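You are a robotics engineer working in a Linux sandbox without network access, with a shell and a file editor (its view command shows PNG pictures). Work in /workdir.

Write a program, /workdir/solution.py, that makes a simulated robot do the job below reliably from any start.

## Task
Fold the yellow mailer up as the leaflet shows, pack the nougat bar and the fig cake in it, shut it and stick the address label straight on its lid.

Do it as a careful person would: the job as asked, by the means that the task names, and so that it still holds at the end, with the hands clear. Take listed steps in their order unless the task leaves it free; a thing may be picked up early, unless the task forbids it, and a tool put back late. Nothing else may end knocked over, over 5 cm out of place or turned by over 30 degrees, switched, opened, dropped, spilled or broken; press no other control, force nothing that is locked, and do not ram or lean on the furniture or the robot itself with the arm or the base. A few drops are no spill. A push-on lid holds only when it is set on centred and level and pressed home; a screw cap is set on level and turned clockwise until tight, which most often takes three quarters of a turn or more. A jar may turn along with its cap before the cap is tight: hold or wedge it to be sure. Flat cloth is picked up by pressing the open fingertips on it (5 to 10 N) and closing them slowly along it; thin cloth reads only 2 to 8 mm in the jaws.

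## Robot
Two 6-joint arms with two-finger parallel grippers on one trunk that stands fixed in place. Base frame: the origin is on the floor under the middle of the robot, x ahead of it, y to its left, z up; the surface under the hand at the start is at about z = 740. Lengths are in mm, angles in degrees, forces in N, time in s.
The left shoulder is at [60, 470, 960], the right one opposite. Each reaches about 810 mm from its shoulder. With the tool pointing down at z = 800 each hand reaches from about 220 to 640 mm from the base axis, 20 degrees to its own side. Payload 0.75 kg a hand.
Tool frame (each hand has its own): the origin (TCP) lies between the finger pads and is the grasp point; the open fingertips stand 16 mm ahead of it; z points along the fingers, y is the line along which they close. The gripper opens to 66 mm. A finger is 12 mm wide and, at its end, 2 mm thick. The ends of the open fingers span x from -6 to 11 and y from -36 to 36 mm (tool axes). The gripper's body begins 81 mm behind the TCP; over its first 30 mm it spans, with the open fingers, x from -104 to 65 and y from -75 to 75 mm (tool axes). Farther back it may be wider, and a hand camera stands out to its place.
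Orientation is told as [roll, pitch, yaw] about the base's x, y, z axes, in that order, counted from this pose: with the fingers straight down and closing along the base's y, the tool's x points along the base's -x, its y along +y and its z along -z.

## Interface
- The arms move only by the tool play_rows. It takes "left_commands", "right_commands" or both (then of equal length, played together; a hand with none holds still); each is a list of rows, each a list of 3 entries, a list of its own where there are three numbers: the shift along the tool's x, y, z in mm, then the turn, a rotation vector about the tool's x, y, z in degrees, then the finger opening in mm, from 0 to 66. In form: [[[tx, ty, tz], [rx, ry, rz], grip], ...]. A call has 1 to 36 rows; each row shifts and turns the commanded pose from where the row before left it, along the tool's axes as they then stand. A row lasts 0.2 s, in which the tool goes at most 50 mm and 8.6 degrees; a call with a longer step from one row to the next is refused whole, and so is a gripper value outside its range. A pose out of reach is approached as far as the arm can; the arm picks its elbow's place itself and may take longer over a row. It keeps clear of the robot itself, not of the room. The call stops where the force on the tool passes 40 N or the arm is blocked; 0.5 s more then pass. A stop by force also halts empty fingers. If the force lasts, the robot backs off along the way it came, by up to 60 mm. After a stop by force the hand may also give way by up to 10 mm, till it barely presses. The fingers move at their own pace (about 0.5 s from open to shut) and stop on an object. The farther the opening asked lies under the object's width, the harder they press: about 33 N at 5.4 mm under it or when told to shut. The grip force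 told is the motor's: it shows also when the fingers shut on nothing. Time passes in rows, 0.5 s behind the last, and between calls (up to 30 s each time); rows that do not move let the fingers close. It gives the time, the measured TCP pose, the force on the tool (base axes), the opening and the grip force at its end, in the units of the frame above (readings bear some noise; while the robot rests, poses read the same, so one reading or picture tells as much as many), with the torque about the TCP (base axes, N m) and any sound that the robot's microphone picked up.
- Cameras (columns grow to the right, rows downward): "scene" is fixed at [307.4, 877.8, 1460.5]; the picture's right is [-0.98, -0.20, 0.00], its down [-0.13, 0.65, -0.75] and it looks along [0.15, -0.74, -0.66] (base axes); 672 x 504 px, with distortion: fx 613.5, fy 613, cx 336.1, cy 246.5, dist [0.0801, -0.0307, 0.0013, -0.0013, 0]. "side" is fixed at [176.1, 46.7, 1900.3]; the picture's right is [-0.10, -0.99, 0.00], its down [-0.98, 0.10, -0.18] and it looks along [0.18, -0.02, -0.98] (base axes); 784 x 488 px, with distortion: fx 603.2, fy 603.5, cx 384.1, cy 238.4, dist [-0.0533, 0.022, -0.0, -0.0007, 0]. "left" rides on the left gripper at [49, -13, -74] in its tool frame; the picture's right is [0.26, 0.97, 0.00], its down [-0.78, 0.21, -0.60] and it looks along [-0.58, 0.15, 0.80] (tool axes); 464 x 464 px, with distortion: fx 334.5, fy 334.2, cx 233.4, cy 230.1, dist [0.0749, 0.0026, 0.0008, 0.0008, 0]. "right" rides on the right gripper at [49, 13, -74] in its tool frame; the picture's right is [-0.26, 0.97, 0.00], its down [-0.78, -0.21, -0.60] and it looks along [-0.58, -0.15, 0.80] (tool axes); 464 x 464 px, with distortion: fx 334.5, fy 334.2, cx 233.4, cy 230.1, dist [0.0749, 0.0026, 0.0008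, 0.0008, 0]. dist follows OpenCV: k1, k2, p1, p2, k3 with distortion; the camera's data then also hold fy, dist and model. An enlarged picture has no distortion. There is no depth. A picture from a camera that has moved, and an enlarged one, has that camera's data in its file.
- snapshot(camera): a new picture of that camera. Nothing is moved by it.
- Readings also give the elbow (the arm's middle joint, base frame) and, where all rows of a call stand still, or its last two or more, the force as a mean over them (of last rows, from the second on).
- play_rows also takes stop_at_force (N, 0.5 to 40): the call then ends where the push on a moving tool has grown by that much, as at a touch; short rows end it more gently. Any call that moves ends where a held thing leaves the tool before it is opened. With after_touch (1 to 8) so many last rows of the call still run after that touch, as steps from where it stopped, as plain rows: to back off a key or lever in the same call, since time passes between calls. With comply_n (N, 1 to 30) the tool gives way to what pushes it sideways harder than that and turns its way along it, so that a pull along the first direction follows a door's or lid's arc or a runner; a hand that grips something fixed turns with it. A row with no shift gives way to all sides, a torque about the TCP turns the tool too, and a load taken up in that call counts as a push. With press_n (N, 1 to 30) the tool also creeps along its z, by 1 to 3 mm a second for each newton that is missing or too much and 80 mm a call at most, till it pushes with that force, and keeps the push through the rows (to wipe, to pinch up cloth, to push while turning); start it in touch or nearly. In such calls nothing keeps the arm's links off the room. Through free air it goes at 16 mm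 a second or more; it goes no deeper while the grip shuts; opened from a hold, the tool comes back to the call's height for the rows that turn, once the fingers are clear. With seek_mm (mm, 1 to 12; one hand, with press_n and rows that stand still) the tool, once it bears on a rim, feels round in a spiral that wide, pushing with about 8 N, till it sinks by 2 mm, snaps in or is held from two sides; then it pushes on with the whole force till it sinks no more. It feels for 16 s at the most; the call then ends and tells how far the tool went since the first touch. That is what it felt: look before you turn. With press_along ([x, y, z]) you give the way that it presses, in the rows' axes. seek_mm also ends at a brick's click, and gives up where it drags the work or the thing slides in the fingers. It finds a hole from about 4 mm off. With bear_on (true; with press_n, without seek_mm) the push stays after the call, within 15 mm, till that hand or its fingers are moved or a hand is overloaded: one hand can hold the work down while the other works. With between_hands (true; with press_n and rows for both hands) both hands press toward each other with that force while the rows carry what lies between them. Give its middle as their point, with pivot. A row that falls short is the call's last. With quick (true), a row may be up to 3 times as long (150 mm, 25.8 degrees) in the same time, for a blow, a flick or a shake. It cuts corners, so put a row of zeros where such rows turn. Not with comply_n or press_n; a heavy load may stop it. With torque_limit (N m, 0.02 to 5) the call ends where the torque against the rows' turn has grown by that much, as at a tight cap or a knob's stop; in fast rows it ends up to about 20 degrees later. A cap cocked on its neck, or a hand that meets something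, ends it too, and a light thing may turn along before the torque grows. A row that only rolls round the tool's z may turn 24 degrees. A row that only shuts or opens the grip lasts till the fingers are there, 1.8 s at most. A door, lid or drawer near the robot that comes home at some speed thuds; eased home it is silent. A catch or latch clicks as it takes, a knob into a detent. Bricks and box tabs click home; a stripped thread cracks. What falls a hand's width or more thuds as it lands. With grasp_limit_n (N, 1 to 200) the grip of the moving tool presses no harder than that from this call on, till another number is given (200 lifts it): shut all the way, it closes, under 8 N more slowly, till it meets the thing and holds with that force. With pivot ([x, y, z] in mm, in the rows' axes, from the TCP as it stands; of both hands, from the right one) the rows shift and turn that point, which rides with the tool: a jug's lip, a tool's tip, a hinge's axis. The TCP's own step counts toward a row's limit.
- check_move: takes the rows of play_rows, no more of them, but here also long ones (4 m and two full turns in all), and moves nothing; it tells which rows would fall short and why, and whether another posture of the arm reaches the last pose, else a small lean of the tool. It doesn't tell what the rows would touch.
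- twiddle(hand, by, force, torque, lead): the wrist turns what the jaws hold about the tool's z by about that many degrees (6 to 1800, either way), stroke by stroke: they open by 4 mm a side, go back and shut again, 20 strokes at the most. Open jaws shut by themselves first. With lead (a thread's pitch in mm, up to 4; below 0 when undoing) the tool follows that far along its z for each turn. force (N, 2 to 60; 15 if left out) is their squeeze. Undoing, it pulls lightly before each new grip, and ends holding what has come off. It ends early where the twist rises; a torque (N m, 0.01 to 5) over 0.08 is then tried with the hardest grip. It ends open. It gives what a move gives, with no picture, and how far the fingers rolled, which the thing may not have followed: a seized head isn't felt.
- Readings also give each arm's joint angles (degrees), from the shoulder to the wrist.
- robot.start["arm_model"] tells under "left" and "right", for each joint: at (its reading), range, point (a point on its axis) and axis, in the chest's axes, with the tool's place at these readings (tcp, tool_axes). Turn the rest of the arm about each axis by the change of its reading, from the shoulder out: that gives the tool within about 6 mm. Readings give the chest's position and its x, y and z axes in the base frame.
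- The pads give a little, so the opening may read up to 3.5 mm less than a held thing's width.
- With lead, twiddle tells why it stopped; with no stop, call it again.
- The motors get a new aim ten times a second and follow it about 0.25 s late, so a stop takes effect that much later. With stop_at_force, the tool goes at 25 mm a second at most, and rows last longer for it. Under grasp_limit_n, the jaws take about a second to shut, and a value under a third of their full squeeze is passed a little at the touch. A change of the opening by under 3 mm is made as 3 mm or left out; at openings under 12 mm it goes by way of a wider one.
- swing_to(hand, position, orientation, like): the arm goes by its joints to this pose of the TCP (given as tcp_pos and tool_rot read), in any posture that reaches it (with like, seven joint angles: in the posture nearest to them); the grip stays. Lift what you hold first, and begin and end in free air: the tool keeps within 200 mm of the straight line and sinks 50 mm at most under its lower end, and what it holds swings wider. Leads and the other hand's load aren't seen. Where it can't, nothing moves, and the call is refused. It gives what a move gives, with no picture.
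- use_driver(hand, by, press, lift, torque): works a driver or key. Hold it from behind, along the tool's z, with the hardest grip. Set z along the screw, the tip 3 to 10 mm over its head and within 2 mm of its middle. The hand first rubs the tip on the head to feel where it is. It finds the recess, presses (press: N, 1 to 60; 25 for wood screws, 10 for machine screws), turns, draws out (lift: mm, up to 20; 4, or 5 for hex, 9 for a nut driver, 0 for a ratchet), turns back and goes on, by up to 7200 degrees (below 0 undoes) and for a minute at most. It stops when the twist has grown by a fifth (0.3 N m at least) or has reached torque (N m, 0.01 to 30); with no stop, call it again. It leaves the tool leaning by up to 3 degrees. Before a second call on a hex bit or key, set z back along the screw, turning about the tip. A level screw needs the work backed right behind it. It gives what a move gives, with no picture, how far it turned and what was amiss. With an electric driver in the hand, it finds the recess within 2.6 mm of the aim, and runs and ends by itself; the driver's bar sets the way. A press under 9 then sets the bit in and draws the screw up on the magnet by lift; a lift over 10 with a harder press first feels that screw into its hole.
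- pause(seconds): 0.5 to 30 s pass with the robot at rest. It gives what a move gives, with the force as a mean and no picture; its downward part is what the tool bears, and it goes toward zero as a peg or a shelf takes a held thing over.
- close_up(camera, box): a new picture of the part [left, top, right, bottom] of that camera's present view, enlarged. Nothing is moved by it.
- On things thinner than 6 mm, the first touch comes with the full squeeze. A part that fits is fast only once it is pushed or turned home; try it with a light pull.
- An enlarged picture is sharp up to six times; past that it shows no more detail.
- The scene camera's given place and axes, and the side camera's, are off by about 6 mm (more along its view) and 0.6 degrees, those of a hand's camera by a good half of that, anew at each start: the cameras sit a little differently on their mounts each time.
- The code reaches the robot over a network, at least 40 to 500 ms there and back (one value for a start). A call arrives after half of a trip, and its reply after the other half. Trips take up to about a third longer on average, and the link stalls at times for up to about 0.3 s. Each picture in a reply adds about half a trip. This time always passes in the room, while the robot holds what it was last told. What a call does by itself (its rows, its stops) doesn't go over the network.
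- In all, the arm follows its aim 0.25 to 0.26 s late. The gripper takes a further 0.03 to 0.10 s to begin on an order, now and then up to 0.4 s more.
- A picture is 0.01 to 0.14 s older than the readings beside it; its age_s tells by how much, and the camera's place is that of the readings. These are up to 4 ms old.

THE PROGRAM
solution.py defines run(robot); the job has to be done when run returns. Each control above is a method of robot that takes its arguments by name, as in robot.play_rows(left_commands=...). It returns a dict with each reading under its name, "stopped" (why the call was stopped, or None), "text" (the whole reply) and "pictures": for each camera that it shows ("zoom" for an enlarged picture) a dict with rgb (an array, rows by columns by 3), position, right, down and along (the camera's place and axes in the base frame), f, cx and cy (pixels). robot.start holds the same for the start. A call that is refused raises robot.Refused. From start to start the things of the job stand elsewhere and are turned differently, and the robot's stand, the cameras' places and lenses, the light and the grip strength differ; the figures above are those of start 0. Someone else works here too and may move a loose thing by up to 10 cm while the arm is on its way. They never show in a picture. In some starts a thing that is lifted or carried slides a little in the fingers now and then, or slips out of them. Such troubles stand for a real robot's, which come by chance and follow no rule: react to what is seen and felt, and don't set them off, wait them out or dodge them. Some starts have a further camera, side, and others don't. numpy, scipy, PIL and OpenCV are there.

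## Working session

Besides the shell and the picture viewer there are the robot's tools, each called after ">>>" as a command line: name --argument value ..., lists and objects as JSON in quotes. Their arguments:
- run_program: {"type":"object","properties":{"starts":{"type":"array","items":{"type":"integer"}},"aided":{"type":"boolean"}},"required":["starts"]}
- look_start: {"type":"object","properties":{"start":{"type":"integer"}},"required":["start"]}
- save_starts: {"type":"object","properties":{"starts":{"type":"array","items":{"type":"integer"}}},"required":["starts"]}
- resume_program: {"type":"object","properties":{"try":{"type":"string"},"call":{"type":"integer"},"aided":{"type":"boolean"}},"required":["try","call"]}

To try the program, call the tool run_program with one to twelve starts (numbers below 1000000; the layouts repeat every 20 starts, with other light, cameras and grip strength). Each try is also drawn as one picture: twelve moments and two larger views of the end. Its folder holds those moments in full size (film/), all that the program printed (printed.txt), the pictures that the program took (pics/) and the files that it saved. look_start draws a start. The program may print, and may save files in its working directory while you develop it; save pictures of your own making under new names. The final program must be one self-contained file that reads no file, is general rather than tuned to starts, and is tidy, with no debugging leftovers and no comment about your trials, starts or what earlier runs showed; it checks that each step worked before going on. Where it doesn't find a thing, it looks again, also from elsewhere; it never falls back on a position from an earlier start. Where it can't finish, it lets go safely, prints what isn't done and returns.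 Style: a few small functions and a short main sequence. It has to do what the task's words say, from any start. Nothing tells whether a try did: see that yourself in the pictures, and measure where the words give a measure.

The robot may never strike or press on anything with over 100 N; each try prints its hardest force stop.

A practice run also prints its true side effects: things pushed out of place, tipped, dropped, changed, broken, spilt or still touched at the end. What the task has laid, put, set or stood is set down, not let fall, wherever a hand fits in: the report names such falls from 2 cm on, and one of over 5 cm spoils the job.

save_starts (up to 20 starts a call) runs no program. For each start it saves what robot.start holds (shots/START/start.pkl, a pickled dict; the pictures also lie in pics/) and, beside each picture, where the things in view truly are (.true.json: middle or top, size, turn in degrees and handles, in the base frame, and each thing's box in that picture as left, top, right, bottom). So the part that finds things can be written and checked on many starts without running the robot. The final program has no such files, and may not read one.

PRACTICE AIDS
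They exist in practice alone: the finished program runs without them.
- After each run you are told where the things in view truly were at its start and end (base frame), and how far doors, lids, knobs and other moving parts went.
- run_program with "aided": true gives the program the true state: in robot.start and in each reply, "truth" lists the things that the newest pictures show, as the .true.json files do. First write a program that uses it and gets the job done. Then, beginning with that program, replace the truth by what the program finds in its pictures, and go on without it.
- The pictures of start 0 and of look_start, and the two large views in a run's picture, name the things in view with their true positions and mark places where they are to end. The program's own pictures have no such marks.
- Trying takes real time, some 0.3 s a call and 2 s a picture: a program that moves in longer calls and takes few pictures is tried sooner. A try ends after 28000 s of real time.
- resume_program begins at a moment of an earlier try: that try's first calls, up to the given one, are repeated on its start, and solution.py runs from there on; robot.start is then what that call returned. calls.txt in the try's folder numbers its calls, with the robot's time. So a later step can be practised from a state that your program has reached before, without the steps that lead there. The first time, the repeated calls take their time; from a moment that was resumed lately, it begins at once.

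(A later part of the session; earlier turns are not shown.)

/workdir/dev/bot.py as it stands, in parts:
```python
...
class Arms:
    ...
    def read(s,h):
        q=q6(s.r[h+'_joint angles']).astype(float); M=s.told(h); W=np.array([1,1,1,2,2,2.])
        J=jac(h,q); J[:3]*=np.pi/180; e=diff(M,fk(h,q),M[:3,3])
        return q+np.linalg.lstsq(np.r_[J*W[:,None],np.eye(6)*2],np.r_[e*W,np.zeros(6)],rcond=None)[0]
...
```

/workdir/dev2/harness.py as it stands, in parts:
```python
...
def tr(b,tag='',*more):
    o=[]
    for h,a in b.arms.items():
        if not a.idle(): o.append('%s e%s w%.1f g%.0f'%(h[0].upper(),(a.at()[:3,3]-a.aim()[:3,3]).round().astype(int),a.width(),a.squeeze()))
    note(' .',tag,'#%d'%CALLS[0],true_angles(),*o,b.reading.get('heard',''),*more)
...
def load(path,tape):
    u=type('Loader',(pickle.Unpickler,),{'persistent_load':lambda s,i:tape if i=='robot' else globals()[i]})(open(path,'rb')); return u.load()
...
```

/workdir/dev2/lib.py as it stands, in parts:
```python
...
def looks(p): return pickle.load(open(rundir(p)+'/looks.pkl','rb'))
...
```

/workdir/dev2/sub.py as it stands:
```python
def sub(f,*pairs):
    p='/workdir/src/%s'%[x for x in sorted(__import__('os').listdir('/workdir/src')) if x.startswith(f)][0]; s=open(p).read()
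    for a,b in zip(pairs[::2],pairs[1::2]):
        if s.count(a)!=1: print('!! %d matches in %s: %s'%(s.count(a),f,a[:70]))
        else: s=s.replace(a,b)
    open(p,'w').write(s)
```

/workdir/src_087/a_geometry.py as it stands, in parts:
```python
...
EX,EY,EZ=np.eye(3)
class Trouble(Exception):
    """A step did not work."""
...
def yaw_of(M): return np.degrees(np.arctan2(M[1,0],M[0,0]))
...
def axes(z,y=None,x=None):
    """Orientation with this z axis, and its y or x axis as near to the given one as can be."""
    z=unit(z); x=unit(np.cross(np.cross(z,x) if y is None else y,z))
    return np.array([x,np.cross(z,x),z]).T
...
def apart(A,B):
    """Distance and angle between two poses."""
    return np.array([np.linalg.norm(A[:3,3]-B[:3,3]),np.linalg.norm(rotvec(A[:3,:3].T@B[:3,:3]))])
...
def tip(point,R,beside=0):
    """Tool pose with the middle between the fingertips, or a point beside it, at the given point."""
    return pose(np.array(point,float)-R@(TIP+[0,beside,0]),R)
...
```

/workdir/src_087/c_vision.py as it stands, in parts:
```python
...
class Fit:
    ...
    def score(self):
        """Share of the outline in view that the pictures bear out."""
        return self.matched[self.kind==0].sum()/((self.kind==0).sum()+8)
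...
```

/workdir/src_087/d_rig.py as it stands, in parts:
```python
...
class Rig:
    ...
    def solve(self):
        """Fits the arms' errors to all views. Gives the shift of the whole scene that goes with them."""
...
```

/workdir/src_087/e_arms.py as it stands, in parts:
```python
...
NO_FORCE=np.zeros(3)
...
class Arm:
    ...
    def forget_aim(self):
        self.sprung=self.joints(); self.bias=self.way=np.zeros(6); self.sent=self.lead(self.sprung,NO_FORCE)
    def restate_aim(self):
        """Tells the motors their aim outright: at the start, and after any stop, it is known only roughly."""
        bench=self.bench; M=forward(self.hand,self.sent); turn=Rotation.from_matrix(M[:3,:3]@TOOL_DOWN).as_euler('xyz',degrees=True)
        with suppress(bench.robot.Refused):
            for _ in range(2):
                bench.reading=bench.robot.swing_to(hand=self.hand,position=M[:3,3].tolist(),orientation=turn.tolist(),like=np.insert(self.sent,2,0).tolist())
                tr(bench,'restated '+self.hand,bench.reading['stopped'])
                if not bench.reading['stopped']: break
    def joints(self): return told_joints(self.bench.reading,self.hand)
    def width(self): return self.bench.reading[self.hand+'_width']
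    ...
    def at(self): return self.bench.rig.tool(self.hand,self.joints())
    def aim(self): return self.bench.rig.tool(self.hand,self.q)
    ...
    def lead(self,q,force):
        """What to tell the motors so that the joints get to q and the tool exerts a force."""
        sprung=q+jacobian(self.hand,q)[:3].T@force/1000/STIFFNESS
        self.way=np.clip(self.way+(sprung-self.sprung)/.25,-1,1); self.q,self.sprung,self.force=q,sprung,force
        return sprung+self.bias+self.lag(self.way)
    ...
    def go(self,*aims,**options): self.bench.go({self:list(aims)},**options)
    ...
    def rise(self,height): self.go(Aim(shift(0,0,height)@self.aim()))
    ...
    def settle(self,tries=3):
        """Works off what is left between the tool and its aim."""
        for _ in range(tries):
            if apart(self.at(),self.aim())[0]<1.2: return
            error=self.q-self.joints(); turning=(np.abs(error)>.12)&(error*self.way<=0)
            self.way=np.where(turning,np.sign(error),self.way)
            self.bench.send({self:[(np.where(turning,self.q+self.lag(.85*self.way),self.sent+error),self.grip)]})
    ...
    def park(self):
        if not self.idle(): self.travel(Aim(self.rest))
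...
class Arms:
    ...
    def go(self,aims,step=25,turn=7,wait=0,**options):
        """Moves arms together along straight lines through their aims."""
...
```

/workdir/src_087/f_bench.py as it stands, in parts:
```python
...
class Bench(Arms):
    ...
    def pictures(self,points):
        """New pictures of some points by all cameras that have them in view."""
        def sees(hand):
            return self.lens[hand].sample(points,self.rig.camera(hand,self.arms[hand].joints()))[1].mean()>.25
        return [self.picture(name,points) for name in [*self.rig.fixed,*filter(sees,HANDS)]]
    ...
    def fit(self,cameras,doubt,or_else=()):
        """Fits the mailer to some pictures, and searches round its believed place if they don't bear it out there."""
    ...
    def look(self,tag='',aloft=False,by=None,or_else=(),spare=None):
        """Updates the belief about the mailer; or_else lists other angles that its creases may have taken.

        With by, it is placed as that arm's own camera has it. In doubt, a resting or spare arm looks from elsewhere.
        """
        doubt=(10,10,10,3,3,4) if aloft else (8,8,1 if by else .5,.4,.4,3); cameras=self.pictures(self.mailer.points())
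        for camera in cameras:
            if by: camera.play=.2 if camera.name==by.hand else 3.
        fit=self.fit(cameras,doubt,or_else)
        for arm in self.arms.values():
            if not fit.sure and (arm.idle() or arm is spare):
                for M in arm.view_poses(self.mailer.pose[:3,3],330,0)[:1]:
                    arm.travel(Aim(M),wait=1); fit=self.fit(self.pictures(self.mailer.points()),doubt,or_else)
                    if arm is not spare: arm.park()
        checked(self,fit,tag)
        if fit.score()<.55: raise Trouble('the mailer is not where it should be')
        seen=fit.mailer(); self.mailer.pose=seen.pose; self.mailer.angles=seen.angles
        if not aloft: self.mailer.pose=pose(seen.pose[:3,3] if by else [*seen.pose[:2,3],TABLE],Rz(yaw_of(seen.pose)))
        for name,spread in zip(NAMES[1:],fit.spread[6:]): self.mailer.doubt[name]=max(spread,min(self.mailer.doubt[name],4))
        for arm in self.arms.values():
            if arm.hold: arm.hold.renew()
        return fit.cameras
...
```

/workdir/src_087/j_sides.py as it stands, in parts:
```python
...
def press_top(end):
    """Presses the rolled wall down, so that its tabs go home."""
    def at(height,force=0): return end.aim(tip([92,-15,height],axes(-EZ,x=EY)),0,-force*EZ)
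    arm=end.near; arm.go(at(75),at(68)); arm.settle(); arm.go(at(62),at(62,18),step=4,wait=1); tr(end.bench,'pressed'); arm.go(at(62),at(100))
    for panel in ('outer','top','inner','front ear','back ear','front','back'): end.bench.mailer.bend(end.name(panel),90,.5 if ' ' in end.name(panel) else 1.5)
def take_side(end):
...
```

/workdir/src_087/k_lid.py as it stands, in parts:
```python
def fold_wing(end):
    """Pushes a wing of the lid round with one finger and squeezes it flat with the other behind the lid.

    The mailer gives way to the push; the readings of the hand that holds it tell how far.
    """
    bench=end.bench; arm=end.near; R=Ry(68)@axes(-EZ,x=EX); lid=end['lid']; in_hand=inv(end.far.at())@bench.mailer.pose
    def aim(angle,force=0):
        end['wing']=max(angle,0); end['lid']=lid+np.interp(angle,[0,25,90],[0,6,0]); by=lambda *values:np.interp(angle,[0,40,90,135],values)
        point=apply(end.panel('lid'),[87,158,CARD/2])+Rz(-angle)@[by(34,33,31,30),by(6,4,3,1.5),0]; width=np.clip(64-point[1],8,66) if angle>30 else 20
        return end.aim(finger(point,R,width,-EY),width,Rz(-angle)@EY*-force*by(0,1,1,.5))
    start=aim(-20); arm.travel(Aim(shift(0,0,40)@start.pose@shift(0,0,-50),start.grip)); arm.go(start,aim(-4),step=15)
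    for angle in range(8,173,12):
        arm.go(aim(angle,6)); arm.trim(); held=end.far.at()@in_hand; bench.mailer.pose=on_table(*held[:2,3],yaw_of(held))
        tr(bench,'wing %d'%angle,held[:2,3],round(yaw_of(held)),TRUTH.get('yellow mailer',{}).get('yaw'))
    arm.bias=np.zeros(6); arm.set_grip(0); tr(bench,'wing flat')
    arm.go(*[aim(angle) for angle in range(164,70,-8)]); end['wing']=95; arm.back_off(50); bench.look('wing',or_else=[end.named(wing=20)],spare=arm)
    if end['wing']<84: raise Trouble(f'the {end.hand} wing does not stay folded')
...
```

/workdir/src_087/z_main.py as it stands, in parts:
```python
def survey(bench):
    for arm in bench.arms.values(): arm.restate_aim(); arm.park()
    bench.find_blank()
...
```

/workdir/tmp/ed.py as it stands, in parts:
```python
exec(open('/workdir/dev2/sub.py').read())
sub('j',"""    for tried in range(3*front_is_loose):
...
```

View /workdir/runs/087_start190/film/00_0s.png

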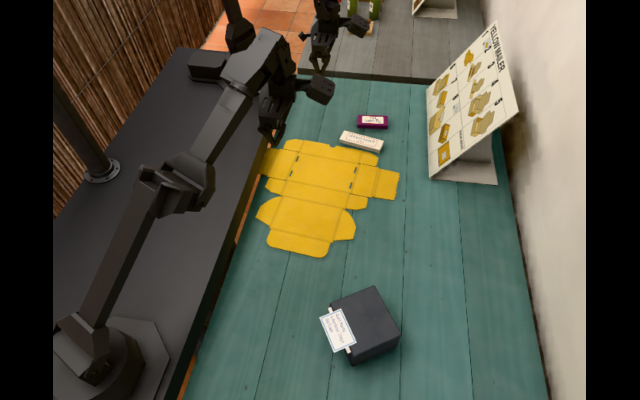

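```bash
cd /workdir && for d in runs/087*; do echo "${d: -3}: $(grep "^ . pressed" $d/notes.txt | sed 's/.*\(to[LR]=[0-9]*\).*/\1/' | tr '\n' ' ') $(grep "^ . pressed" $d/notes.txt | grep -o "[LR] e\[[^]]*\]" | tr '\n' ' ') | troubles $(grep -c TROUBLE $d/notes.txt) | low looks: $(grep "^look" $d/notes.txt | awk '{for(i=1;i<=NF;i++) if($i ~ /^0\.[0-9][0-9]$/){ if($i<0.63) printf "%s=%s ",$2,$i; break}}') | $(grep "^stuck" $d/notes.txt)"; done; grep "^ . pressed" runs/087_start175/notes.txt runs/087_start184/notes.txt | cut -c1-200; sed -n '/^== nougat/,/^== shut/p' runs/087_start184/notes.txt | cut -c1-170; sed -n '/^== cake/,/^== nougat/p' runs/087_start178/notes.txt | cut -c1-170
```

```text
175: toL=95 toR=83  L e[ 1  0 -1] R e[1 2 0] L e[ 2  0 -1] R e[ 1  0 -1]  | troubles 0 | low looks:  | stuck [1.2 1. ]
178: toL=94 toR=95  L e[2 0 2] R e[1 0 1] L e[0 0 0] R e[-2  1 -1]  | troubles 0 | low looks:  | stuck [1. 1.]
181: toL=94 toR=95  L e[ 0 -1 -1] R e[ 2 -1  5] L e[ 0 -1  0] R e[1 1 2]  | troubles 0 | low looks:  | stuck [1.9 1. ]
183: toL=94 toR=84  L e[ 0 -1  4] R e[0 0 1] L e[ 0  0 -1] R e[1 0 0]  | troubles 1 | low looks:  | stuck [3.8 1.8]
184: toL=83 toR=92  L e[ 1  0 -1] R e[ 1  1 -1] L e[ 2 -1  2] R e[1 1 1]  | troubles 1 | low looks:  | stuck [1.1 0.4]
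187: toL=95 toR=95  L e[ 1  1 -1] R e[0 1 0] L e[ 2 -1  0] R e[2 1 0]  | troubles 0 | low looks:  | stuck [3.6 1.8]
189: toL=94 toR=95  L e[ 2 -1  0] R e[1 0 4] L e[ 3 -1  0] R e[1 2 3]  | troubles 0 | low looks:  | stuck [1.4 0.6]
190: toL=94  L e[ 0 -2  2] R e[1 2 0]  | troubles 7 | low looks: up=0.57 swung=0.49 swung=0.62  | 
192: toL=95 toR=95  L e[ 3 -1  1] R e[1 3 6] L e[ 1 -2  0] R e[2 1 1]  | troubles 0 | low looks:  | stuck [3.6 2. ]
193: toL=95 toR=95  L e[ 0  0 -1] R e[1 1 0] L e[ 0 -1  0] R e[1 1 0]  | troubles 0 | low looks:  | stuck [1.5 1.4]
194: toL=95 toR=92  L e[ 0  0 -2] R e[2 0 5] L e[ 4 -2  0] R e[0 0 0]  | troubles 0 | low looks:  | stuck [1.  0.6]
195: toL=95 toR=94  L e[1 0 0] R e[0 2 0] L e[ 2  1 -1] R e[1 0 0]  | troubles 0 | low looks:  | stuck [1.8 0.6]
runs/087_start175/notes.txt: . pressed #178 back=87 ouL=90 toL=95 inL=86 beL=90 feL=90 L e[ 1  0 -1] w0.0 g19 R e[1 2 0] w2.0 g28 
runs/087_start175/notes.txt: . pressed #250 ouR=90 toR=83 inR=96 beR=90 feR=90 L e[ 2  0 -1] w8.3 g28 R e[ 1  0 -1] w0.0 g22 
runs/087_start184/notes.txt: . pressed #210 back=87 ouL=90 toL=83 inL=97 beL=90 feL=90 L e[ 1  0 -1] w0.0 g25 R e[ 1  1 -1] w2.0 g33 
runs/087_start184/notes.txt: . pressed #291 ouR=90 toR=92 inR=88 beR=90 feR=90 L e[ 2 -1  2] w8.4 g33 R e[1 1 1] w0.0 g26 
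== nougat #398 t 669.0 wall 2208 pic 238 rows 1889 cpu 70
spot nougat bar #400 scsi 1.00 [489 403 757 -77] e[-1 -2  0  1]
spot nougat bar #402 le 1.00 [489 403 757 -78] e[-1 -2  0  0]
spot nougat bar #404 le 0.86 [488 404 757 -78] e[-2 -1  0  0]
 . around #410 front=90 back=90 wiL=93 L e[ 0  0 -1] w66.1 g0 
 . gripped #411 front=90 back=90 wiL=93 L e[1 1 1] w44.1 g6 
 . restated left #413 back=90 wiL=93 L e[  2   1 -20] w10.4 g0  None
 . restated right #414 back=90 wiL=93 L e[  3   2 -20] w0.0 g12  None
TROUBLE the nougat bar is not in the fingers #415 back=90 wiL=93
look again #426 scsileri 0.91 [398  91   0 -90] e[-1 -1  0] front=89 back=90 wiL=93 wiR=92
look packed #430 scsileri 0.92 [398  91   0 -90] e[-1 -1  0] front=89 back=90 wiL=93 wiR=92
wrapper 0 311 [490.0, 405.0, 748.0]
spot nougat bar #432 scsi 1.00 [489 401 757 -78] e[-1 -4  0  0]
spot nougat bar #434 le 1.00 [489 404 757 -78] e[-1 -1  0  0]
spot nougat bar #436 le 0.86 [488 404 757 -78] e[-2 -1  0  0]
 . around #444 front=90 back=90 wiL=93 L e[ 0  0 -1] w65.8 g0 
 . gripped #445 front=90 back=90 wiL=93 L e[0 0 1] w44.7 g3 
look packing #450 scsiri 0.87 [398  91   0 -90] e[-1 -1  0] front=89 back=90 wiL=93 wiR=92
 . above #453 front=90 back=90 L e[ 3 -2  0] w44.7 g3 
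 . low #454 front=90 back=89 L e[ 0 -1  0] w44.7 g2 
 . let go #455 front=89 back=88 L e[ 0 -1  0] w49.6 g0 
look packed #461 scsileri 0.91 [399  91   0 -90] e[-1 -1  0] front=89 back=90 wiL=93 wiR=92
wrapper 422 430 [379.0, 91.0, 751.0]
== shut #461 t 760.2 wall 2419 pic 283 rows 2043 cpu 81
== cake #354 t 596.5 wall 2073 pic 214 rows 1790 cpu 62
spot fig cake #356 scsi 1.00 [231 336 758 -73] e[-2  2  0  1]
spot fig cake #358 le 1.00 [230 336 758 -74] e[-3  2  0  0]
spot fig cake #365 scsi 0.97 [288 330 758 -76] e[-1 -2  0  0]
spot fig cake #367 le 1.00 [286 333 758 -76] e[-3  1  0  0]
spot fig cake #371 le 0.95 [285 335 758 -76] e[-4  3  0  0]
 . around #375 front=89 back=90 wiL=93 L e[ 0  1 -1] w65.8 g0 
 . gripped #376 front=89 back=90 wiL=93 L e[ 0  1 -1] w49.0 g4 
look packing #384 scsileri 0.81 [396  93   0 -90] e[-2  1  0] front=86(89) back=91 wiL=92 wiR=93
 . above #387 front=89 back=90 L e[ 1  1 -1] w49.0 g4 
 . low #388 front=89 back=90 L e[ 0  0 -1] w49.0 g4 
 . let go #389 front=89 back=90 L e[ 0  0 -1] w63.0 g0 
look packed #395 scsileri 0.89 [396  93   0 -90] e[-2  1  0] front=89 back=91 wiL=92 wiR=92
wrapper 316 331 [425.0, 93.0, 752.0]
== nougat #395 t 664.5 wall 2223 pic 233 rows 1915 cpu 67
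```

View /workdir/runs/087_start184/film.png

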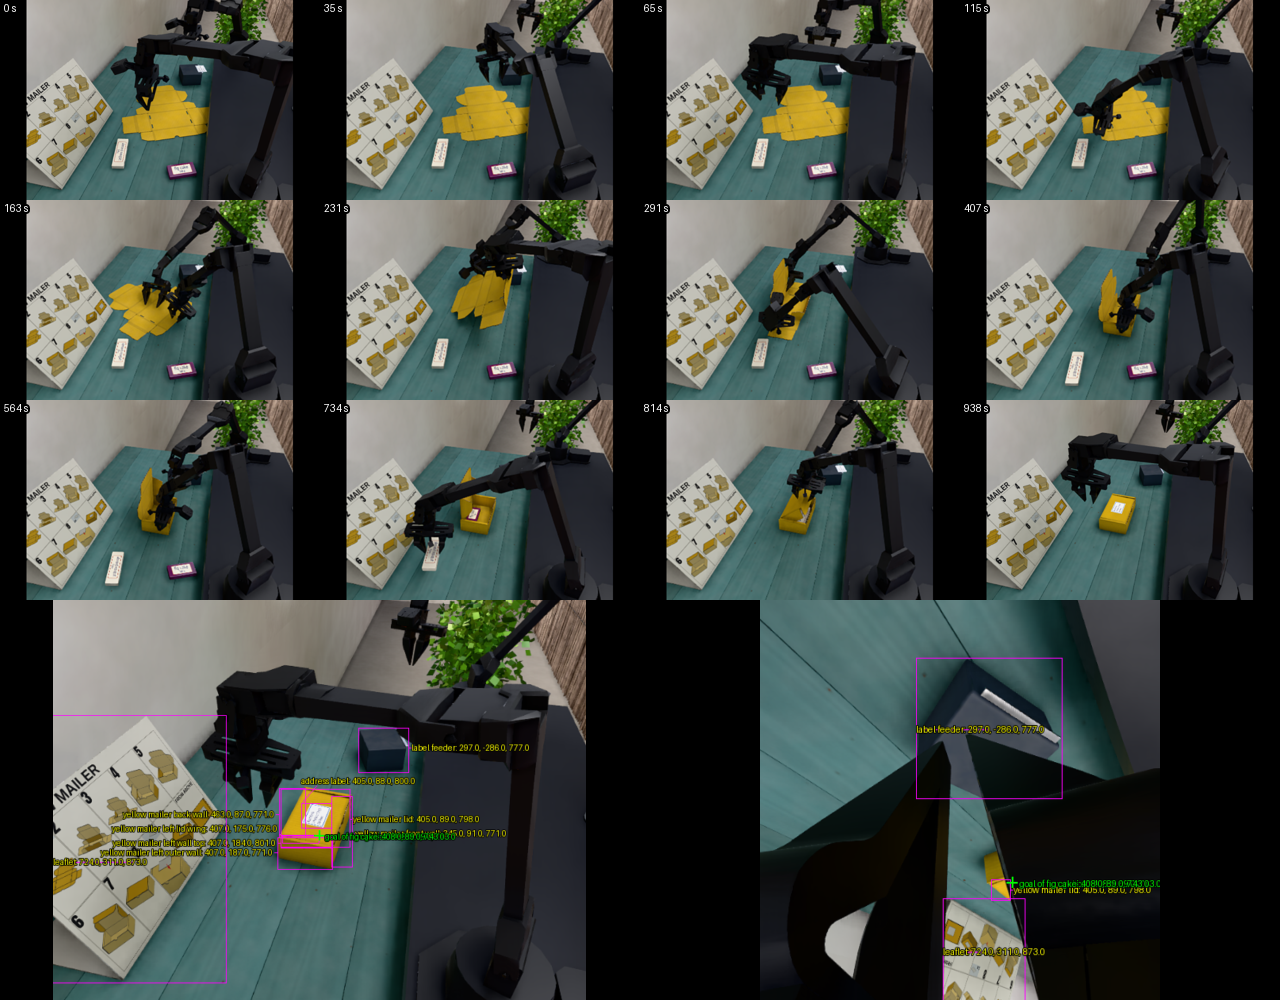

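```bash
cd /workdir && cat src/g_place.py src/i_walls.py; python3 -c "import black" 2>&1 | tail -1; which black ruff yapf autopep8 pyflakes flake8 pylint; python3 --version
```

```text
STAGE=np.array([458,10,-102])
PLACES=np.arange(275,520,10),np.arange(-120,200,10),np.arange(-180,180,10)
DRAG_SPOTS=[(side*x,y) for side in (1,-1) for x,y in ((128,0),(190,0),(120,85),(120,-85),(108,183),(45,256),(70,0),(65,90),(60,175))]
def blank_pose(place):
    """Pose of the flat blank whose middle lies at x, y and a turn."""
    return on_table(*place)@shift(*-BLANK_MIDDLE)
def blank_place(mailer): return np.r_[apply(mailer.pose,BLANK_MIDDLE)[:2],yaw_of(mailer.pose)]
def crowding(bench):
    """For each of the places, how hard the flat blank would crowd the other things there."""
    free=bench.heights()==0; free[:3]=True
    room=CELL*(ndimage.distance_transform_edt(free)-ndimage.distance_transform_edt(~free))
    rim=MARK_PLACE[MARK_BEYOND<0][::3]-BLANK_MIDDLE; middles=corners(*PLACES[:2],[0])-[MAP_X[0],MAP_Y[0],0]; costs=[]
    for yaw in PLACES[2]:
        cells=(middles[:,None]+rim@Rz(yaw).T)[...,:2].transpose(2,0,1)/CELL
        costs.append((np.maximum(25-ndimage.map_coordinates(room,cells,order=1,mode='nearest'),0)**2).sum(1)/25)
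    return np.array(costs).T.reshape([len(axis) for axis in PLACES])
def plan_drag(bench):
    """Places that lead the blank through free room to where its front wall can be raised."""
    cost=crowding(bench); grid=corners(*PLACES).reshape(*cost.shape,3); steps=corners(*[(-1,0,1)]*3).astype(int)
    goal=np.unravel_index((cost+(((grid-STAGE)/[3.5,8,3])**2).sum(-1)).argmin(),cost.shape); lengths=np.linalg.norm(steps,axis=1)
    left=np.full(cost.shape,1e6)
    for _ in range(80):
        left[goal]=0; left=ndimage.grey_erosion(left,structure=-lengths.reshape(3,3,3),mode='wrap')+cost/20+.01; left[[0,-1]]=left[:,[0,-1]]=1e6
    left[goal]=0; here=blank_place(bench.mailer); offset=grid-here; offset[...,2]=wrap(offset[...,2])
    cell=np.unravel_index((np.linalg.norm(offset,axis=-1)+left/1e3).argmin(),cost.shape); path=[here]
    while cell!=goal and len(path)<100:
        near=(cell+steps)%cost.shape; cell=tuple(near[(left[tuple(near.T)]+lengths+1e3*(lengths==0)).argmin()])
        path.append(np.r_[grid[cell][:2],path[-1][2]+wrap(grid[cell][2]-path[-1][2])])
def drag_aim(arm,place,spot,height,force=0):
    point=apply(blank_pose(place),[*spot,height])
    return Aim(standing(point,Ry(np.interp(point[0],[260,380],[25,0]))@arm.mirrored(lean(20,-90,180))),0,-force*EZ)
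def drag_spots(bench,path):
    """Two spots on the blank that the hands can follow along a path, far apart and not near the shoulders; else None."""
    things=bench.things(); places=[*path[::2],path[-1]]
    def free(arm,spot):
        poses=[drag_aim(arm,place,spot,3).pose for place in places]
        return all(arm.reaches(M) and arm.gap(arm.solve(M),0,things,0)>18 for M in poses)
    def spread(pair):
        ways=np.array([Rz(place[2])[:2,:2]@np.subtract(*pair) for place in places])
        return min(ways[:,1].min()+100,np.linalg.norm(ways[0]),300)-abs(ways[:,0]).max()/10
    def cramped(hand,spot):
        return max(350-min(np.linalg.norm((apply(blank_pose(place),[*spot,0])-shoulder(hand))[:2]) for place in places),0)
    flat=[spot for spot in DRAG_SPOTS if spot[1]>-59 or bench.mailer.angles['front']<4]
    left,right=[[spot for spot in flat if free(arm,spot)] for arm in bench.arms.values()]
    pairs=[(a,b) for a in left for b in right if spread((a,b))>150]
    return max(pairs,key=lambda pair:spread(pair)-(2+bench.tries)*sum(map(cramped,HANDS,pair)),default=None)
def drag(bench,path):
    """Leads the flat blank along some places, or the first of them, with a fingertip of each hand."""
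    while (spots:=drag_spots(bench,path)) is None:
        if len(path)<3: raise Trouble('the hands cannot get at the flat mailer')
        path=path[:-1]
    path=ndimage.uniform_filter1d(np.r_[path[:1],path,path[-1:]],3,axis=0,mode='nearest'); note('spots',spots,path[-1])
    touch=dict.fromkeys(bench.arms.values(),CARD-2)
    def aims(place,height,force=0): return {arm:drag_aim(arm,place,spot,touch[arm]+height,force) for arm,spot in zip(touch,spots)}
    for arm,aim in aims(path[0],42).items(): arm.travel(aim)
    bench.follow(lambda how:aims(path[0],*how),[(10,0),(5,0),(0,0),(0,6)],step=16,wait=1); tr(bench,'down')
    for arm in touch: touch[arm]+=arm.at()[2,3]-arm.aim()[2,3]
    bench.follow(lambda place:aims(place,0,8),path,step=5,wait=1); tr(bench,'dragged')
    bench.follow(lambda height:aims(path[-1],height),(0,42)); bench.mailer.pose=blank_pose(path[-1]); bench.look('dragged')
def lane(bench,x,y,left=235,right=240,reach=85):
    """The y nearest to a wanted one that leaves so much room to the things on the left and on the right, about some x."""
    things=bench.things(); ys=things[np.abs(things[:,0]-x)<reach,1]
    low,high=ys[ys<-120].max(initial=-999)+right,ys[ys>120].min(initial=999)-left; note('lane',x,y,low,high)
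    return np.clip(np.clip(y,low,high) if low<high else (2*low+high)/3,y-50,y+60)
def place_blank(bench):
    for _ in range(12):
        path=plan_drag(bench); way=np.abs(path-path[0]); note('plan',path[0],path[-1],len(path))
        if (way[-1]<[12,18,8]).all(): return
        drag(bench,path[np.cumprod((way<[150,150,52]).all(1))>0])
    raise Trouble('the flat mailer does not follow the fingers')
def polar(radius,angle,beside=0): return Ry(-angle)@[radius,0,-beside]
FRONT_CREASE=pose([30,-59,CARD/2],Rz(-90))
UPRIGHT,ROLLED,TURNED,UNDER_EDGE=(12,-2,8,8,30),(12,20,8,8,30),(16,20,-12,8,30),(20,18,-11,8,30)
UNROLL=(23,8,-6,6,30),(24,-6,0,0,30)
def hold_flat(end,height,force=NO_FORCE,rock=9):
    """The aim with one fingertip behind the back crease; rocked the other way, the second one bears on the base."""
    return end.aim(finger([24,70,height],Rz(-6)@Rx(-rock)@lean(40,0,90),66,EY),66,force)
def at_front(end,point,tilt,skew,yaw,corner,width,force=NO_FORCE):
    """The aim with a corner of the outer fingertip at a point before the front crease."""
    R=Rz(yaw)@Ry(tilt)@axes(-EZ,y=EX)@Ry(skew)
    return end.aim(FRONT_CREASE@pose(point-R@[corner,width/2,14.5],R),width,FRONT_CREASE[:3,:3]@force)
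def lead_front(end,*keys):
    """Leads the finger round the front crease. A key gives its angle and radius, its push, the hand's posture and the holder's rock."""
    def aims(key):
        angle,radius,inward,upward,*posture,rock=key; end['front']=angle
        return {end.near:at_front(end,polar(radius,angle,CARD/2),*posture,polar(-inward,angle,-upward)),
            end.far:hold_flat(end,5,-(2+min(inward,15)/2)*EY-17*EZ,rock)}
    end.bench.follow(aims,keys,step=8,turn=4); tr(end.bench,'front %d'%keys[-1][0],keys[-1][2],TRUTH.get('back'))
def lift_edge(end):
    """Drags the flat blank's front edge against a finger, lifts it by friction and rolls the fingertip under it."""
    bench=end.bench; lifter,holder=end.near,end.far; angle,push=13,15
    def stand(height,force=NO_FORCE): return at_front(end,np.array([64.5,0,height-CARD/2]),*UPRIGHT,force)
    def check_edge():
        if lifter.squeeze()<2.5: raise Trouble('the edge of the front wall slipped off the finger')
    holder.travel(hold_flat(end,37)); lifter.travel(stand(35),wait=1); bench.look('edge',by=lifter)
    bench.go({holder:hold_flat(end,12),lifter:stand(8)}); holder.settle(2); lifter.settle(2)
    bench.go({holder:[hold_flat(end,5),hold_flat(end,5,-9*EZ)],lifter:[stand(0),stand(0,-7*EZ)]},step=4); tr(bench,'stand')
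    bench.mailer.pose=bench.mailer.pose@shift(0,-9,0); holder.go(hold_flat(end,5,-4*EY-9*EZ),step=3,wait=1)
    bench.mailer.pose=bench.mailer.pose@shift(0,4.5,0); lead_front(end,(0,60,6,-6,*UPRIGHT,9),(0,60,11,-5,*UPRIGHT,9),(0,60,push,-4,*UPRIGHT,9))
    while lifter.squeeze()<7.5 and push<21: push+=2; lead_front(end,(0,60,push,-4,*UPRIGHT,9))
    floor=lifter.at()[2,3]; lead_front(end,(0,60,push,-1,*UPRIGHT,9),(4,60,push,1,*UPRIGHT,9),(angle,60,push,1,*UPRIGHT,9))
    for _ in range(3):
        check_edge(); lacking=floor+11-lifter.at()[2,3]; weak=lifter.squeeze()<6.2
        if lacking<2 and not weak: break
        angle+=np.clip(lacking,0,4); push=min(push+2*weak,23); lead_front(end,(angle,60,push,1,*UPRIGHT,9))
    lead_front(end,(angle,60,push,1,*ROLLED,9),(angle,60,push,1,*TURNED,9)); check_edge()
    lead_front(end,(angle+6,59.5,push-2,3,*UNDER_EDGE,8),(max(angle+10,26),59.5,push-5,6,*UNDER_EDGE,3))
    lead_front(end,(max(angle+13,32),59,push-7,7,*UNDER_EDGE,-1),(40,58,push-9,7,*UNDER_EDGE,-1),(50,56,5,7,*UNROLL[0],-1))
def get_under_edge(end):
    """Gets a finger under a front wall that already stands up a little."""
    bench=end.bench; lifter,holder=end.near,end.far
    def outside(): return at_front(end,polar(63,max(end['front']-15,4.5),CARD/2),*UNDER_EDGE).pose
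    holder.travel(hold_flat(end,37,rock=-1)); lifter.travel(Aim(outside()@shift(0,0,-55),30),wait=1); bench.look('edge',by=lifter)
    bench.go({holder:hold_flat(end,12,rock=-1),lifter:Aim(outside()@shift(0,0,-25))}); holder.settle(2); lifter.settle(2)
    bench.go({holder:hold_flat(end,5,-9*EZ,-1),lifter:Aim(outside())},step=5); angle=max(end['front']-15,4.5)
    lead_front(end,(angle,54,2,0,*UNDER_EDGE,-1),(max(angle,30),54,3,7,*UNDER_EDGE,-1),(50,53,3,7,*UNROLL[0],-1))
def raise_front(end):
    """One hand pushes the front wall up and pinches it, while the other one holds the blank down."""
    bench=end.bench; holder=end.far
    if end['front']>9: get_under_edge(end)
    else: place_blank(bench); lift_edge(end)
    lead_front(end,(60,52,4,7,*UNROLL[1],-1),(72,45,0,7,18,-15,0,-3,30,-1)); bench.look('pushed',or_else=[{'front':0}])
    if end['front']<45: raise Trouble('the front wall slipped off the finger')
    lead_front(end,*[(72,radius,4,5,18,-15,0,-3,width,-1) for radius,width in ((43,20),(36,12),(36,6),(36,2.8))])
    shut_on(end,'front'); holder.go(hold_flat(end,15)); holder.back_off(130); holder.park(); bench.look('front held')
def crease_front(end):
    """Bends the front wall far enough over to make it stay up."""
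    bench=end.bench; carry(bench,front=90,press=7); carry(bench,on_table(330,lane(bench,330,45),-88),front=100)
    carry(bench,front=144,press=8,wait=1); tr(bench,'over'); carry(bench,front=95); bench.look('creased')
def sloped(x,y,height,slope,roll):
    """Pose of the blank lifted at its front, with its far end on the table."""
    return on_table(x,y,-90)@about([-62,0,0],Ry(-roll))@shift(0,0,height)@about([0,59,0],Rx(-slope))
BACK_GRASP=pinch(80,89,214,1)
def hand_over(end,y):
    """The other hand holds the blank up by its front wall, so that this one can take the back wall."""
    bench=end.bench; arm=end.near
    for slope,x,aside in ((8,345,10),(16,340,5),(25,330,-10),(37,305,-31)):
        carry(bench,sloped(x,y+aside,225.5*cos_sin(slope)[1],slope,slope*.4),0,20,6,front=np.interp(slope,[0,37],[90,58]))
    tr(bench,'tipped'); bench.mailer.pose=end.far.at()@inv(end.far.aim())@bench.mailer.pose
    end['back']=15; around=shift(0,0,-6)@end.panel('back')@BACK_GRASP
    arm.travel(end.aim(shift(0,0,30)@around@shift(0,0,-80),60))
    arm.go(end.aim(around@shift(0,0,-70)),end.aim(around),step=15); arm.settle(); tr(bench,'around')
    arm.go(end.aim(end.panel('back')@BACK_GRASP,0)); shut_on(end,'back',BACK_GRASP)
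    carry(bench,sloped(335,y,85,15,5),0,front=75,back=45); tr(bench,'half')
def raise_back(end):
    bench=end.bench; y=lane(bench,410,20,right=265,reach=120)
    if end['back']<45: hand_over(end,y)
    else: take(end,'back',BACK_GRASP)
    carry(bench,on_table(390,y+10,-90),front=92,back=80); tr(bench,'down')
    let_go(end.far,24,60); end.far.park(); carry(bench,back=108,press=8,wait=1); tr(bench,'over'); carry(bench,back=91)
    carry(bench,on_table(455,lane(bench,465,30,left=255),-90)); carry(bench,press=12,wait=1); bench.look('walls')
ModuleNotFoundError: No module named 'black'
Python 3.13.15which: no black in (/usr/local/sbin:/usr/local/bin:/usr/sbin:/usr/bin:/sbin:/bin)
which: no ruff in (/usr/local/sbin:/usr/local/bin:/usr/sbin:/usr/bin:/sbin:/bin)
which: no yapf in (/usr/local/sbin:/usr/local/bin:/usr/sbin:/usr/bin:/sbin:/bin)
which: no autopep8 in (/usr/local/sbin:/usr/local/bin:/usr/sbin:/usr/bin:/sbin:/bin)
which: no pyflakes in (/usr/local/sbin:/usr/local/bin:/usr/sbin:/usr/bin:/sbin:/bin)
which: no flake8 in (/usr/local/sbin:/usr/local/bin:/usr/sbin:/usr/bin:/sbin:/bin)
which: no pylint in (/usr/local/sbin:/usr/local/bin:/usr/sbin:/usr/bin:/sbin:/bin)
```

```bash
cd /workdir && cat > tmp/t7.py <<'E'
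import sys,pickle,glob,numpy as np
for d in sorted(glob.glob('/workdir/runs/%s*'%sys.argv[1])):
    L=pickle.load(open(d+'/looks.pkl','rb')); last={}; out=[]; done=set()
    for l in L:
        if l['tag'] in ('fig cake','nougat bar'): done.add(l['tag'])
        for n in ('nougat bar','fig cake','label feeder','leaflet'):
            t=l.get('truth',{}).get(n)
            if not t or n in done: continue
            p=np.r_[t['centre'][:2],t['yaw']]
            if n in last and np.abs(p-last[n][0]).max()>1.5: out.append('%s %s %s#%d→%s#%d'%(n[:6],(p-last[n][0]).round().astype(int),last[n][1],last[n][2],l['tag'],l['call']))
            last[n]=p,l['tag'],l['call']
    print(d[-3:],'; '.join(out))
E
python3 tmp/t7.py 087; python3 tmp/t7.py 081 | grep "#"; python3 tmp/t7.py 080 | grep "#"; grep -h "^lane" runs/087_start184/notes.txt; sed -n '/^== left ears/,/^== left top/p' runs/087_start184/notes.txt | cut -c1-170 | head -14
```

```text
175 
178 
181 nougat [-1  3 -2] dragged#99→dragged#108
183 
184 nougat [-6 69  0] back ear#152→half#161; label  [-4  1  2] shut#515→labelled#579
187 
189 fig ca [-1  2 -3] front held#97→creased#104
190 
192 
193 label  [-3 -1  1] shut#463→labelled#521
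194 
195 
153 fig ca [-4  1 -5] front held#157→creased#164
164 nougat [-29  88   0] back ear#212→half#221
169 fig ca [ 0  2 -1] creased#179→walls#204; fig ca [ 86 -22   0] back ear#224→half#233
141 nougat [-3  4 -5] dragged#61→dragged#70
142 label  [ 2 -3 -1] dragged#65→again#91
149 fig ca [ 0  2 -1] creased#172→walls#197
lane 330 45 20.0 95.0
lane 410 20 45.0 35.0
lane 465 30 -759.0 15.0
== left ears #132 t 255.2 wall 734 pic 89 rows 597 cpu 36
 . ear in #135 front=68 back=89 feL=140 L e[1 0 0] w0.0 g26 R e[-3  5  0] w2.0 g33 
look front ear #142 scsileri 0.94 [449  18   0 -90] e[-2  1  0] front=69 back=88 feL=75(72)
 . ear in #145 back=89 beL=142 feL=72 L e[-1  1 -1] w0.0 g26 R e[-3  5  0] w2.0 g33 
look back ear #152 scsileri 0.91 [449  16   0 -90] e[-2 -1  0] front=69 back=89 beL=74 feL=75
== left side #152 t 293.0 wall 875 pic 103 rows 720 cpu 40
 . tipped #154 back=79 L e[-1  0  1] w0.0 g26 R e[ 1  0 -3] w2.0 g33 
 . at edge #155 back=79 beL=73 L e[-1  2 -1] w0.0 g26 R e[ 1  0 -3] w2.0 g33 
 . lowered #156 back=78 ouL=7 toL=9 inL=9 beL=73 L e[ 2  7 -1] w0.0 g25 R e[ 0 -2  0] w2.3 g34 
 . half #157 back=78 ouL=45 toL=25 inL=7 beL=74 feL=72 L e[0 3 0] w0.0 g26 R e[ 1 -1  0] w2.6 g34 
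look half #161 scsileri 0.93 [444   4   0 -85] e[-2 -1  0] front=68 back=78 ouL=46 toL=12(24)? inL=19(7)? beL=74 feL=74
look wall #166 scsileri 0.93 [445   4   0 -85] e[-2 -1  0] front=68 back=86 ouL=47 toL=11(23) inL=19(6) beL=74(82)? feL=73
 . up #167 front=68 back=86 ouL=90 toL=33 inL=10 beL=90 feL=95 L e[ 1  3 -1] w0.0 g26 R e[ 0 -1  0] w2.6 g32 
look up #171 scsileri 0.91 [445   4   0 -85] e[-1 -1  0] front=68 back=87 ouL=91 toL=31? inL=10? beL=90 feL=90(95)
```

```bash
cd /workdir && cat > tmp/t8.py <<'E'
import sys,re,glob,numpy as np
for d in sorted(sum([glob.glob('/workdir/runs/%s*'%a) for a in sys.argv[1:]],[])):
    t=open(d+'/notes.txt').read(); o=[]
    for h,H in (('right','R'),('left','L')):
        m=re.search(r'== %s wing.*?(?=\n==|\Z)'%h,t,re.S)
        if not m: continue
        rows=re.findall(r'\. wing (\d+) #\d+ .*?wi%s=(\d+).*?%s e\[([^\]]*)\]'%(H,H),m.group(0))[:14]
        top=re.findall(r'pressed.*?to%s=(\d+)'%H,t)
        o.append('%s top%s lag %s err %s'%(H,top[-1:],max(int(a)-int(w) for a,w,e in rows[:10]),' '.join('%.0f'%np.linalg.norm(np.array(e.split(),float)) for a,w,e in rows[3:])))
    if o: print(d[-3:],' | '.join(o))
E
python3 tmp/t8.py 087 081 080
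```

```text
111 R top['89'] lag 15 err 6 5 8 3 2 2 2 3 3 3 2 | L top['95'] lag 11 err 3 2 1 3 6 4 4 2 3 2 1
113 R top['95'] lag 11 err 5 3 5 4 2 2 3 3 3 4 2 | L top['91'] lag 10 err 4 2 2 3 4 2 5 4 3 1 2
116 R top['95'] lag 13 err 5 4 5 6 2 1 3 4 1 2 2 | L top['90'] lag 10 err 3 2 2 1 5 4 4 4 2 2 2
117 R top['95'] lag 19 err 7 4 8 6 2 2 1 2 4 2 2 | L top['95'] lag 12 err 2 2 4 2 4 1 5 2 3 3 1
119 R top['93'] lag 17 err 5 3 5 4 2 1 4 2 4 4 3 | L top['88'] lag 11 err 4 3 4 3 8 4 7 3 3 4 1
142 R top['93'] lag 13 err 6 3 7 5 0 2 3 2 4 4 2 | L top['95'] lag 5 err 3 2 1 0 6 2 2 3 3 3 2
143 R top['83'] lag 12 err 3 5 5 2 2 2 3 2 3 3 3 | L top['93'] lag 14 err 2 2 2 1 6 5 5 3 3 2 2
145 R top['81'] lag 15 err 6 5 10 3 2 3 3 3 3 4 4 | L top['95'] lag 10 err 2 2 1 1 4 2 2 2 3 1 1
146 R top['95'] lag 25 err 7 5 12 6 5 2 3 2 3 3 2 | L top['94'] lag 9 err 2 1 2 2 5 2 2 4 3 2 2
149 R top['95'] lag 7 err 8 4 10 2 2 1 4 4 5 2 2 | L top['95'] lag 5 err 4 2 2 2 7 3 4 4 3 2 3
153 R top['95'] lag 15 err 5 3 6 7 1 1 4 3 3 2 2 | L top['94'] lag 10 err 1 2 2 3 5 3 4 4 3 2 2
157 R top['95'] lag 14 err 7 5 14 5 3 2 2 5 4 2 2 | L top['95'] lag 7 err 4 2 2 2 3 4 2 3 3 2 1
158 R top['95'] lag 10 err 5 3 5 2 2 1 3 3 4 3 2 | L top['94'] lag 8 err 3 1 2 6 6 3 4 5 2 2 1
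161 R top['95'] lag 11 err 4 3 8 1 1 2 3 2 4 4 2 | L top['94'] lag 9 err 2 2 2 3 4 4 4 2 2 4 1
163 R top['91'] lag 11 err 2 2 4 4 1 2 2 3 4 1 1 | L top['86'] lag 9 err 4 2 2 1 6 3 3 3 3 2 2
164 R top['95'] lag 14 err 5 4 8 4 2 2 3 3 3 3 3 | L top['86'] lag 13 err 3 0 0 2 2 1 3 3 4 1 2
170 R top['88'] lag 9 err 5 3 6 5 3 1 3 3 4 2 2 | L top['82'] lag 8 err 3 2 1 1 6 4 3 3 3 1 1
175 R top['83'] lag 25 err 4 2 5 4 5 1 1 2 3 4 3 | L top['95'] lag 9 err 3 3 1 1 2 2 2 2 4 1 1
178 R top['95'] lag 11 err 4 2 3 2 1 3 3 2 4 3 2 | L top['94'] lag 7 err 2 1 1 1 7 2 2 4 3 2 1
181 R top['95'] lag 12 err 5 5 8 5 4 3 3 2 4 3 2 | L top['94'] lag 6 err 5 1 2 2 5 2 3 3 3 2 1
183 R top['84'] lag 49 err 4 3 6 5 8 12 14 17 19 19 21 | L top['94'] lag 3 err 2 4 2 2 6 5 5 5 2 2 3
184 R top['92'] lag 11 err 4 3 5 3 2 2 2 2 4 2 1 | L top['83'] lag 7 err 2 2 2 3 5 1 4 3 2 2 2
187 R top['95'] lag 14 err 5 4 6 4 4 2 2 3 4 2 1 | L top['95'] lag 6 err 2 2 1 0 5 2 2 2 3 3 1
189 R top['95'] lag 12 err 5 4 3 3 3 1 3 2 3 1 1 | L top['94'] lag 10 err 3 2 1 2 4 2 2 3 3 1 1
192 R top['95'] lag 11 err 5 4 6 2 1 2 3 3 3 2 1 | L top['95'] lag 10 err 3 2 1 1 3 1 3 3 2 2 1
193 R top['95'] lag 15 err 4 3 8 4 1 2 2 3 2 2 2 | L top['95'] lag 11 err 3 3 1 2 1 3 3 2 2 2 2
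194 R top['92'] lag 12 err 7 3 9 3 3 3 3 2 3 4 2 | L top['95'] lag 9 err 3 1 1 1 6 1 5 2 2 2 1
195 R top['94'] lag 10 err 6 3 7 3 2 3 3 3 4 4 2 | L top['95'] lag 5 err 3 2 1 1 5 2 3 3 3 2 2
```

```bash
cd /workdir && python3 - <<'E'
exec(open('/workdir/dev2/sub.py').read())
sub('f',"""        if fit.score()<.55: raise Trouble('the mailer is not where it should be')
""","""        if fit.score()<.55:
            if fit.score()>.25 and any(arm.hold for arm in self.arms.values()): return fit.cameras
            raise Trouble('the mailer is not where it should be')
""","""        With by, it is placed as that arm's own camera has it. In doubt, a resting or spare arm looks from elsewhere.
""","""        With by, it is placed as that arm's own camera has it. In doubt, a resting or spare arm looks from elsewhere.
        While the hands hold it and hide too much of it, the belief stays. Gives the pictures.
""")
sub('e',"""    def joints(self): return told""","""    def swing_to_rest(self):
        \"\"\"Goes to the resting pose by the joints, which works from any posture.\"\"\"
        self.sent=self.lead(self.solve(self.rest),NO_FORCE); self.restate_aim()
        if apart(self.at(),self.rest)[0]>40: self.forget_aim(); self.restate_aim(); self.park()
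    def joints(self): return told""")
sub('z',"arm.restate_aim(); arm.park()","arm.swing_to_rest()")
sub('j',"""    def at(height,force=0): return end.aim(tip([92,-15,height],axes(-EZ,x=EY)),0,-force*EZ)
    arm=end.near; arm.go(at(75),at(68)); arm.settle(); arm.go(at(62),at(62,18),step=4,wait=1); tr(end.bench,'pressed'); arm.go(at(62),at(100))
""","""    def at(x,height,force=0): return end.aim(tip([x,-15,height],axes(-EZ,x=EY)),0,-force*EZ)
    arm=end.near; arm.go(at(93,75))
    for x in (93,89.5):
        arm.go(at(x,68)); arm.settle(); arm.go(at(x,62),at(x,62,18),step=4,wait=1); tr(end.bench,'pressed'); arm.go(at(x,62),at(x,68))
    arm.rise(32)
""","Presses the rolled wall down, so that its tabs go home.","Presses the rolled wall down, in the middle of its top and then on the inner edge, so that its tabs go home.")
sub('k',"""        tr(bench,'wing %d'%angle,held[:2,3],round(yaw_of(held)),TRUTH.get('yellow mailer',{}).get('yaw'))
""","""        tr(bench,'wing %d'%angle,held[:2,3],round(yaw_of(held)),TRUTH.get('yellow mailer',{}).get('yaw'))
        if angle>100 and apart(arm.at(),arm.aim())[0]>11: raise Trouble(f'the {end.hand} wing is caught')
""")
E
grep -n "restate_aim\|forget_aim" src/*.py | cut -c1-160; for d in runs/087*; do sed -n '/^== shut/,$p' $d/notes.txt | grep "pinned\|^look tuck\|^look opened\|^ . shut\|label way\|^slip\|^spot" | awk '{printf "%s | ", substr($0,1,75)}' | sed 's/front=[0-9]* back=[0-9]*//g; s/spot address label/sp/g; s/  */ /g' | cut -c1-700; echo; done | head -8
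```

```text
src/e_arms.py:23:        self.bench=bench; self.hand=hand; self.grip=self.width(); self.hold=self.picked_at=None; self.forget_aim()
src/e_arms.py:24:    def forget_aim(self):
src/e_arms.py:26:    def restate_aim(self):
src/e_arms.py:36:        self.sent=self.lead(self.solve(self.rest),NO_FORCE); self.restate_aim()
src/e_arms.py:37:        if apart(self.at(),self.rest)[0]>40: self.forget_aim(); self.restate_aim(); self.park()
src/e_arms.py:168:                    arm.sent=orders[arm][max(done-1,0)][0] if arm in orders else arm.sent; arm.restate_aim()
src/e_arms.py:171:                for arm in self.arms.values(): arm.forget_aim(); arm.restate_aim()
 . pinned #393 wiL=96 wiR=93 R e[1 2 1] w46.6 g0 | look tuck #406 scleri 0.75 [404 94 0 -94] e[-2 1 0] t | look opened #433 scleri 0.96 [404 94 0 -94] e[-2 1 0] | . shut #434 front=89 lid=92 tuck=88 wiL=95 wiR=93 L e[2 2 2] w66.0 g0 | sp #445 sc 0.17 [ 387 -261 816 12] e[ 4 0 0 -75] | sp #447 ri 0.95 [ 380 -256 816 87] e[-3 5 0 0] | sp #449 ri 0.95 [ 381 -255 816 87] e[-2 6 0 0] | label way 20 1 14 | sp #471 scleri 0.72 [402 86 832 -90] e[ 0 1 -19 1] | slip [ 5.3 1.1 -0. ] 2.0000000000001834 | sp #514 scleri 1.00 [401 94 801 -95] e[-3 2 0 -1] | 

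 . pinned #432 wiR=93 R e[1 0 0] w46.2 g0 | look tuck #444 scsileri 0.88 [402 92 0 -94] e[-3 2 0] | look opened #472 scsileri 0.93 [402 92 0 -94] e[-3 2 0] | . shut #473 front=89 lid=92 tuck=88 wiL=91 wiR=93 L e[-1 3 2] w66.0 g0 | sp #481 scsi 0.91 [ 328 -343 816 -77] e[-3 6 0 -1] | sp #483 ri 0.93 [ 329 -346 816 -77] e[-2 3 0 -1] | label way 20 1 14 | sp #509 scsileri 0.80 [399 85 828 -91] e[ -3 1 -20 0] | slip [ 3. -0.7 -0. ] 1.200000000000169 | sp #552 scsileri 0.99 [399 92 801 -92] e[-4 2 0 0] | 

 . pinned #482 wiR=92 R e[ 1 -1 2] w46.3 g0 | look tuck #496 scsileri 0.89 [402 92 1 -93] e[4 2 0] tu | look opened #524 scsileri 0.93 [403 91 0 -94] e[5 1 0] | . shut #525 front=89 lid=92 tuck=88 wiL=93 wiR=92 L e[1 3 2] w66.0 g1 | sp #533 scsi 0.91 [ 398 -285 816 77] e[4 4 0 0] | sp #535 ri 0.95 [ 400 -285 816 77] e[6 4 0 0] | label way 20 1 14 | sp #557 scsileri 0.73 [401 85 833 -92] e[ 5 2 -18 0] | slip [ 5.2 1.6 -0. ] -0.3999999999998558 | sp #597 scsileri 0.97 [399 89 801 -91] e[3 2 0 0] | 

 . pinned #476 wiR=92 R e[-2 -2 0] w46.3 g0 | look tuck #489 scleri 0.81 [399 98 0 -95] e[-5 2 0] t | look opened #517 scleri 0.96 [401 98 0 -95] e[-3 2 0] | . shut #518 front=89 lid=92 tuck=88 wiL=92 wiR=92 L e[0 3 2] w66.0 g0 | sp #524 sc 0.66 [ 461 -333 816 -72] e[-4 3 0 1] | sp #526 ri 0.95 [ 462 -331 816 -73] e[-3 5 0 0] | label way 20 1 14 | sp #545 scleri 0.70 [402 90 833 -94] e[ -2 1 -18 -1] | slip [ 3.6 2. -0. ] 1.587011875831348e-13 | sp #586 scleri 0.84 [399 97 801 -93] e[-4 4 0 0] | 
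```

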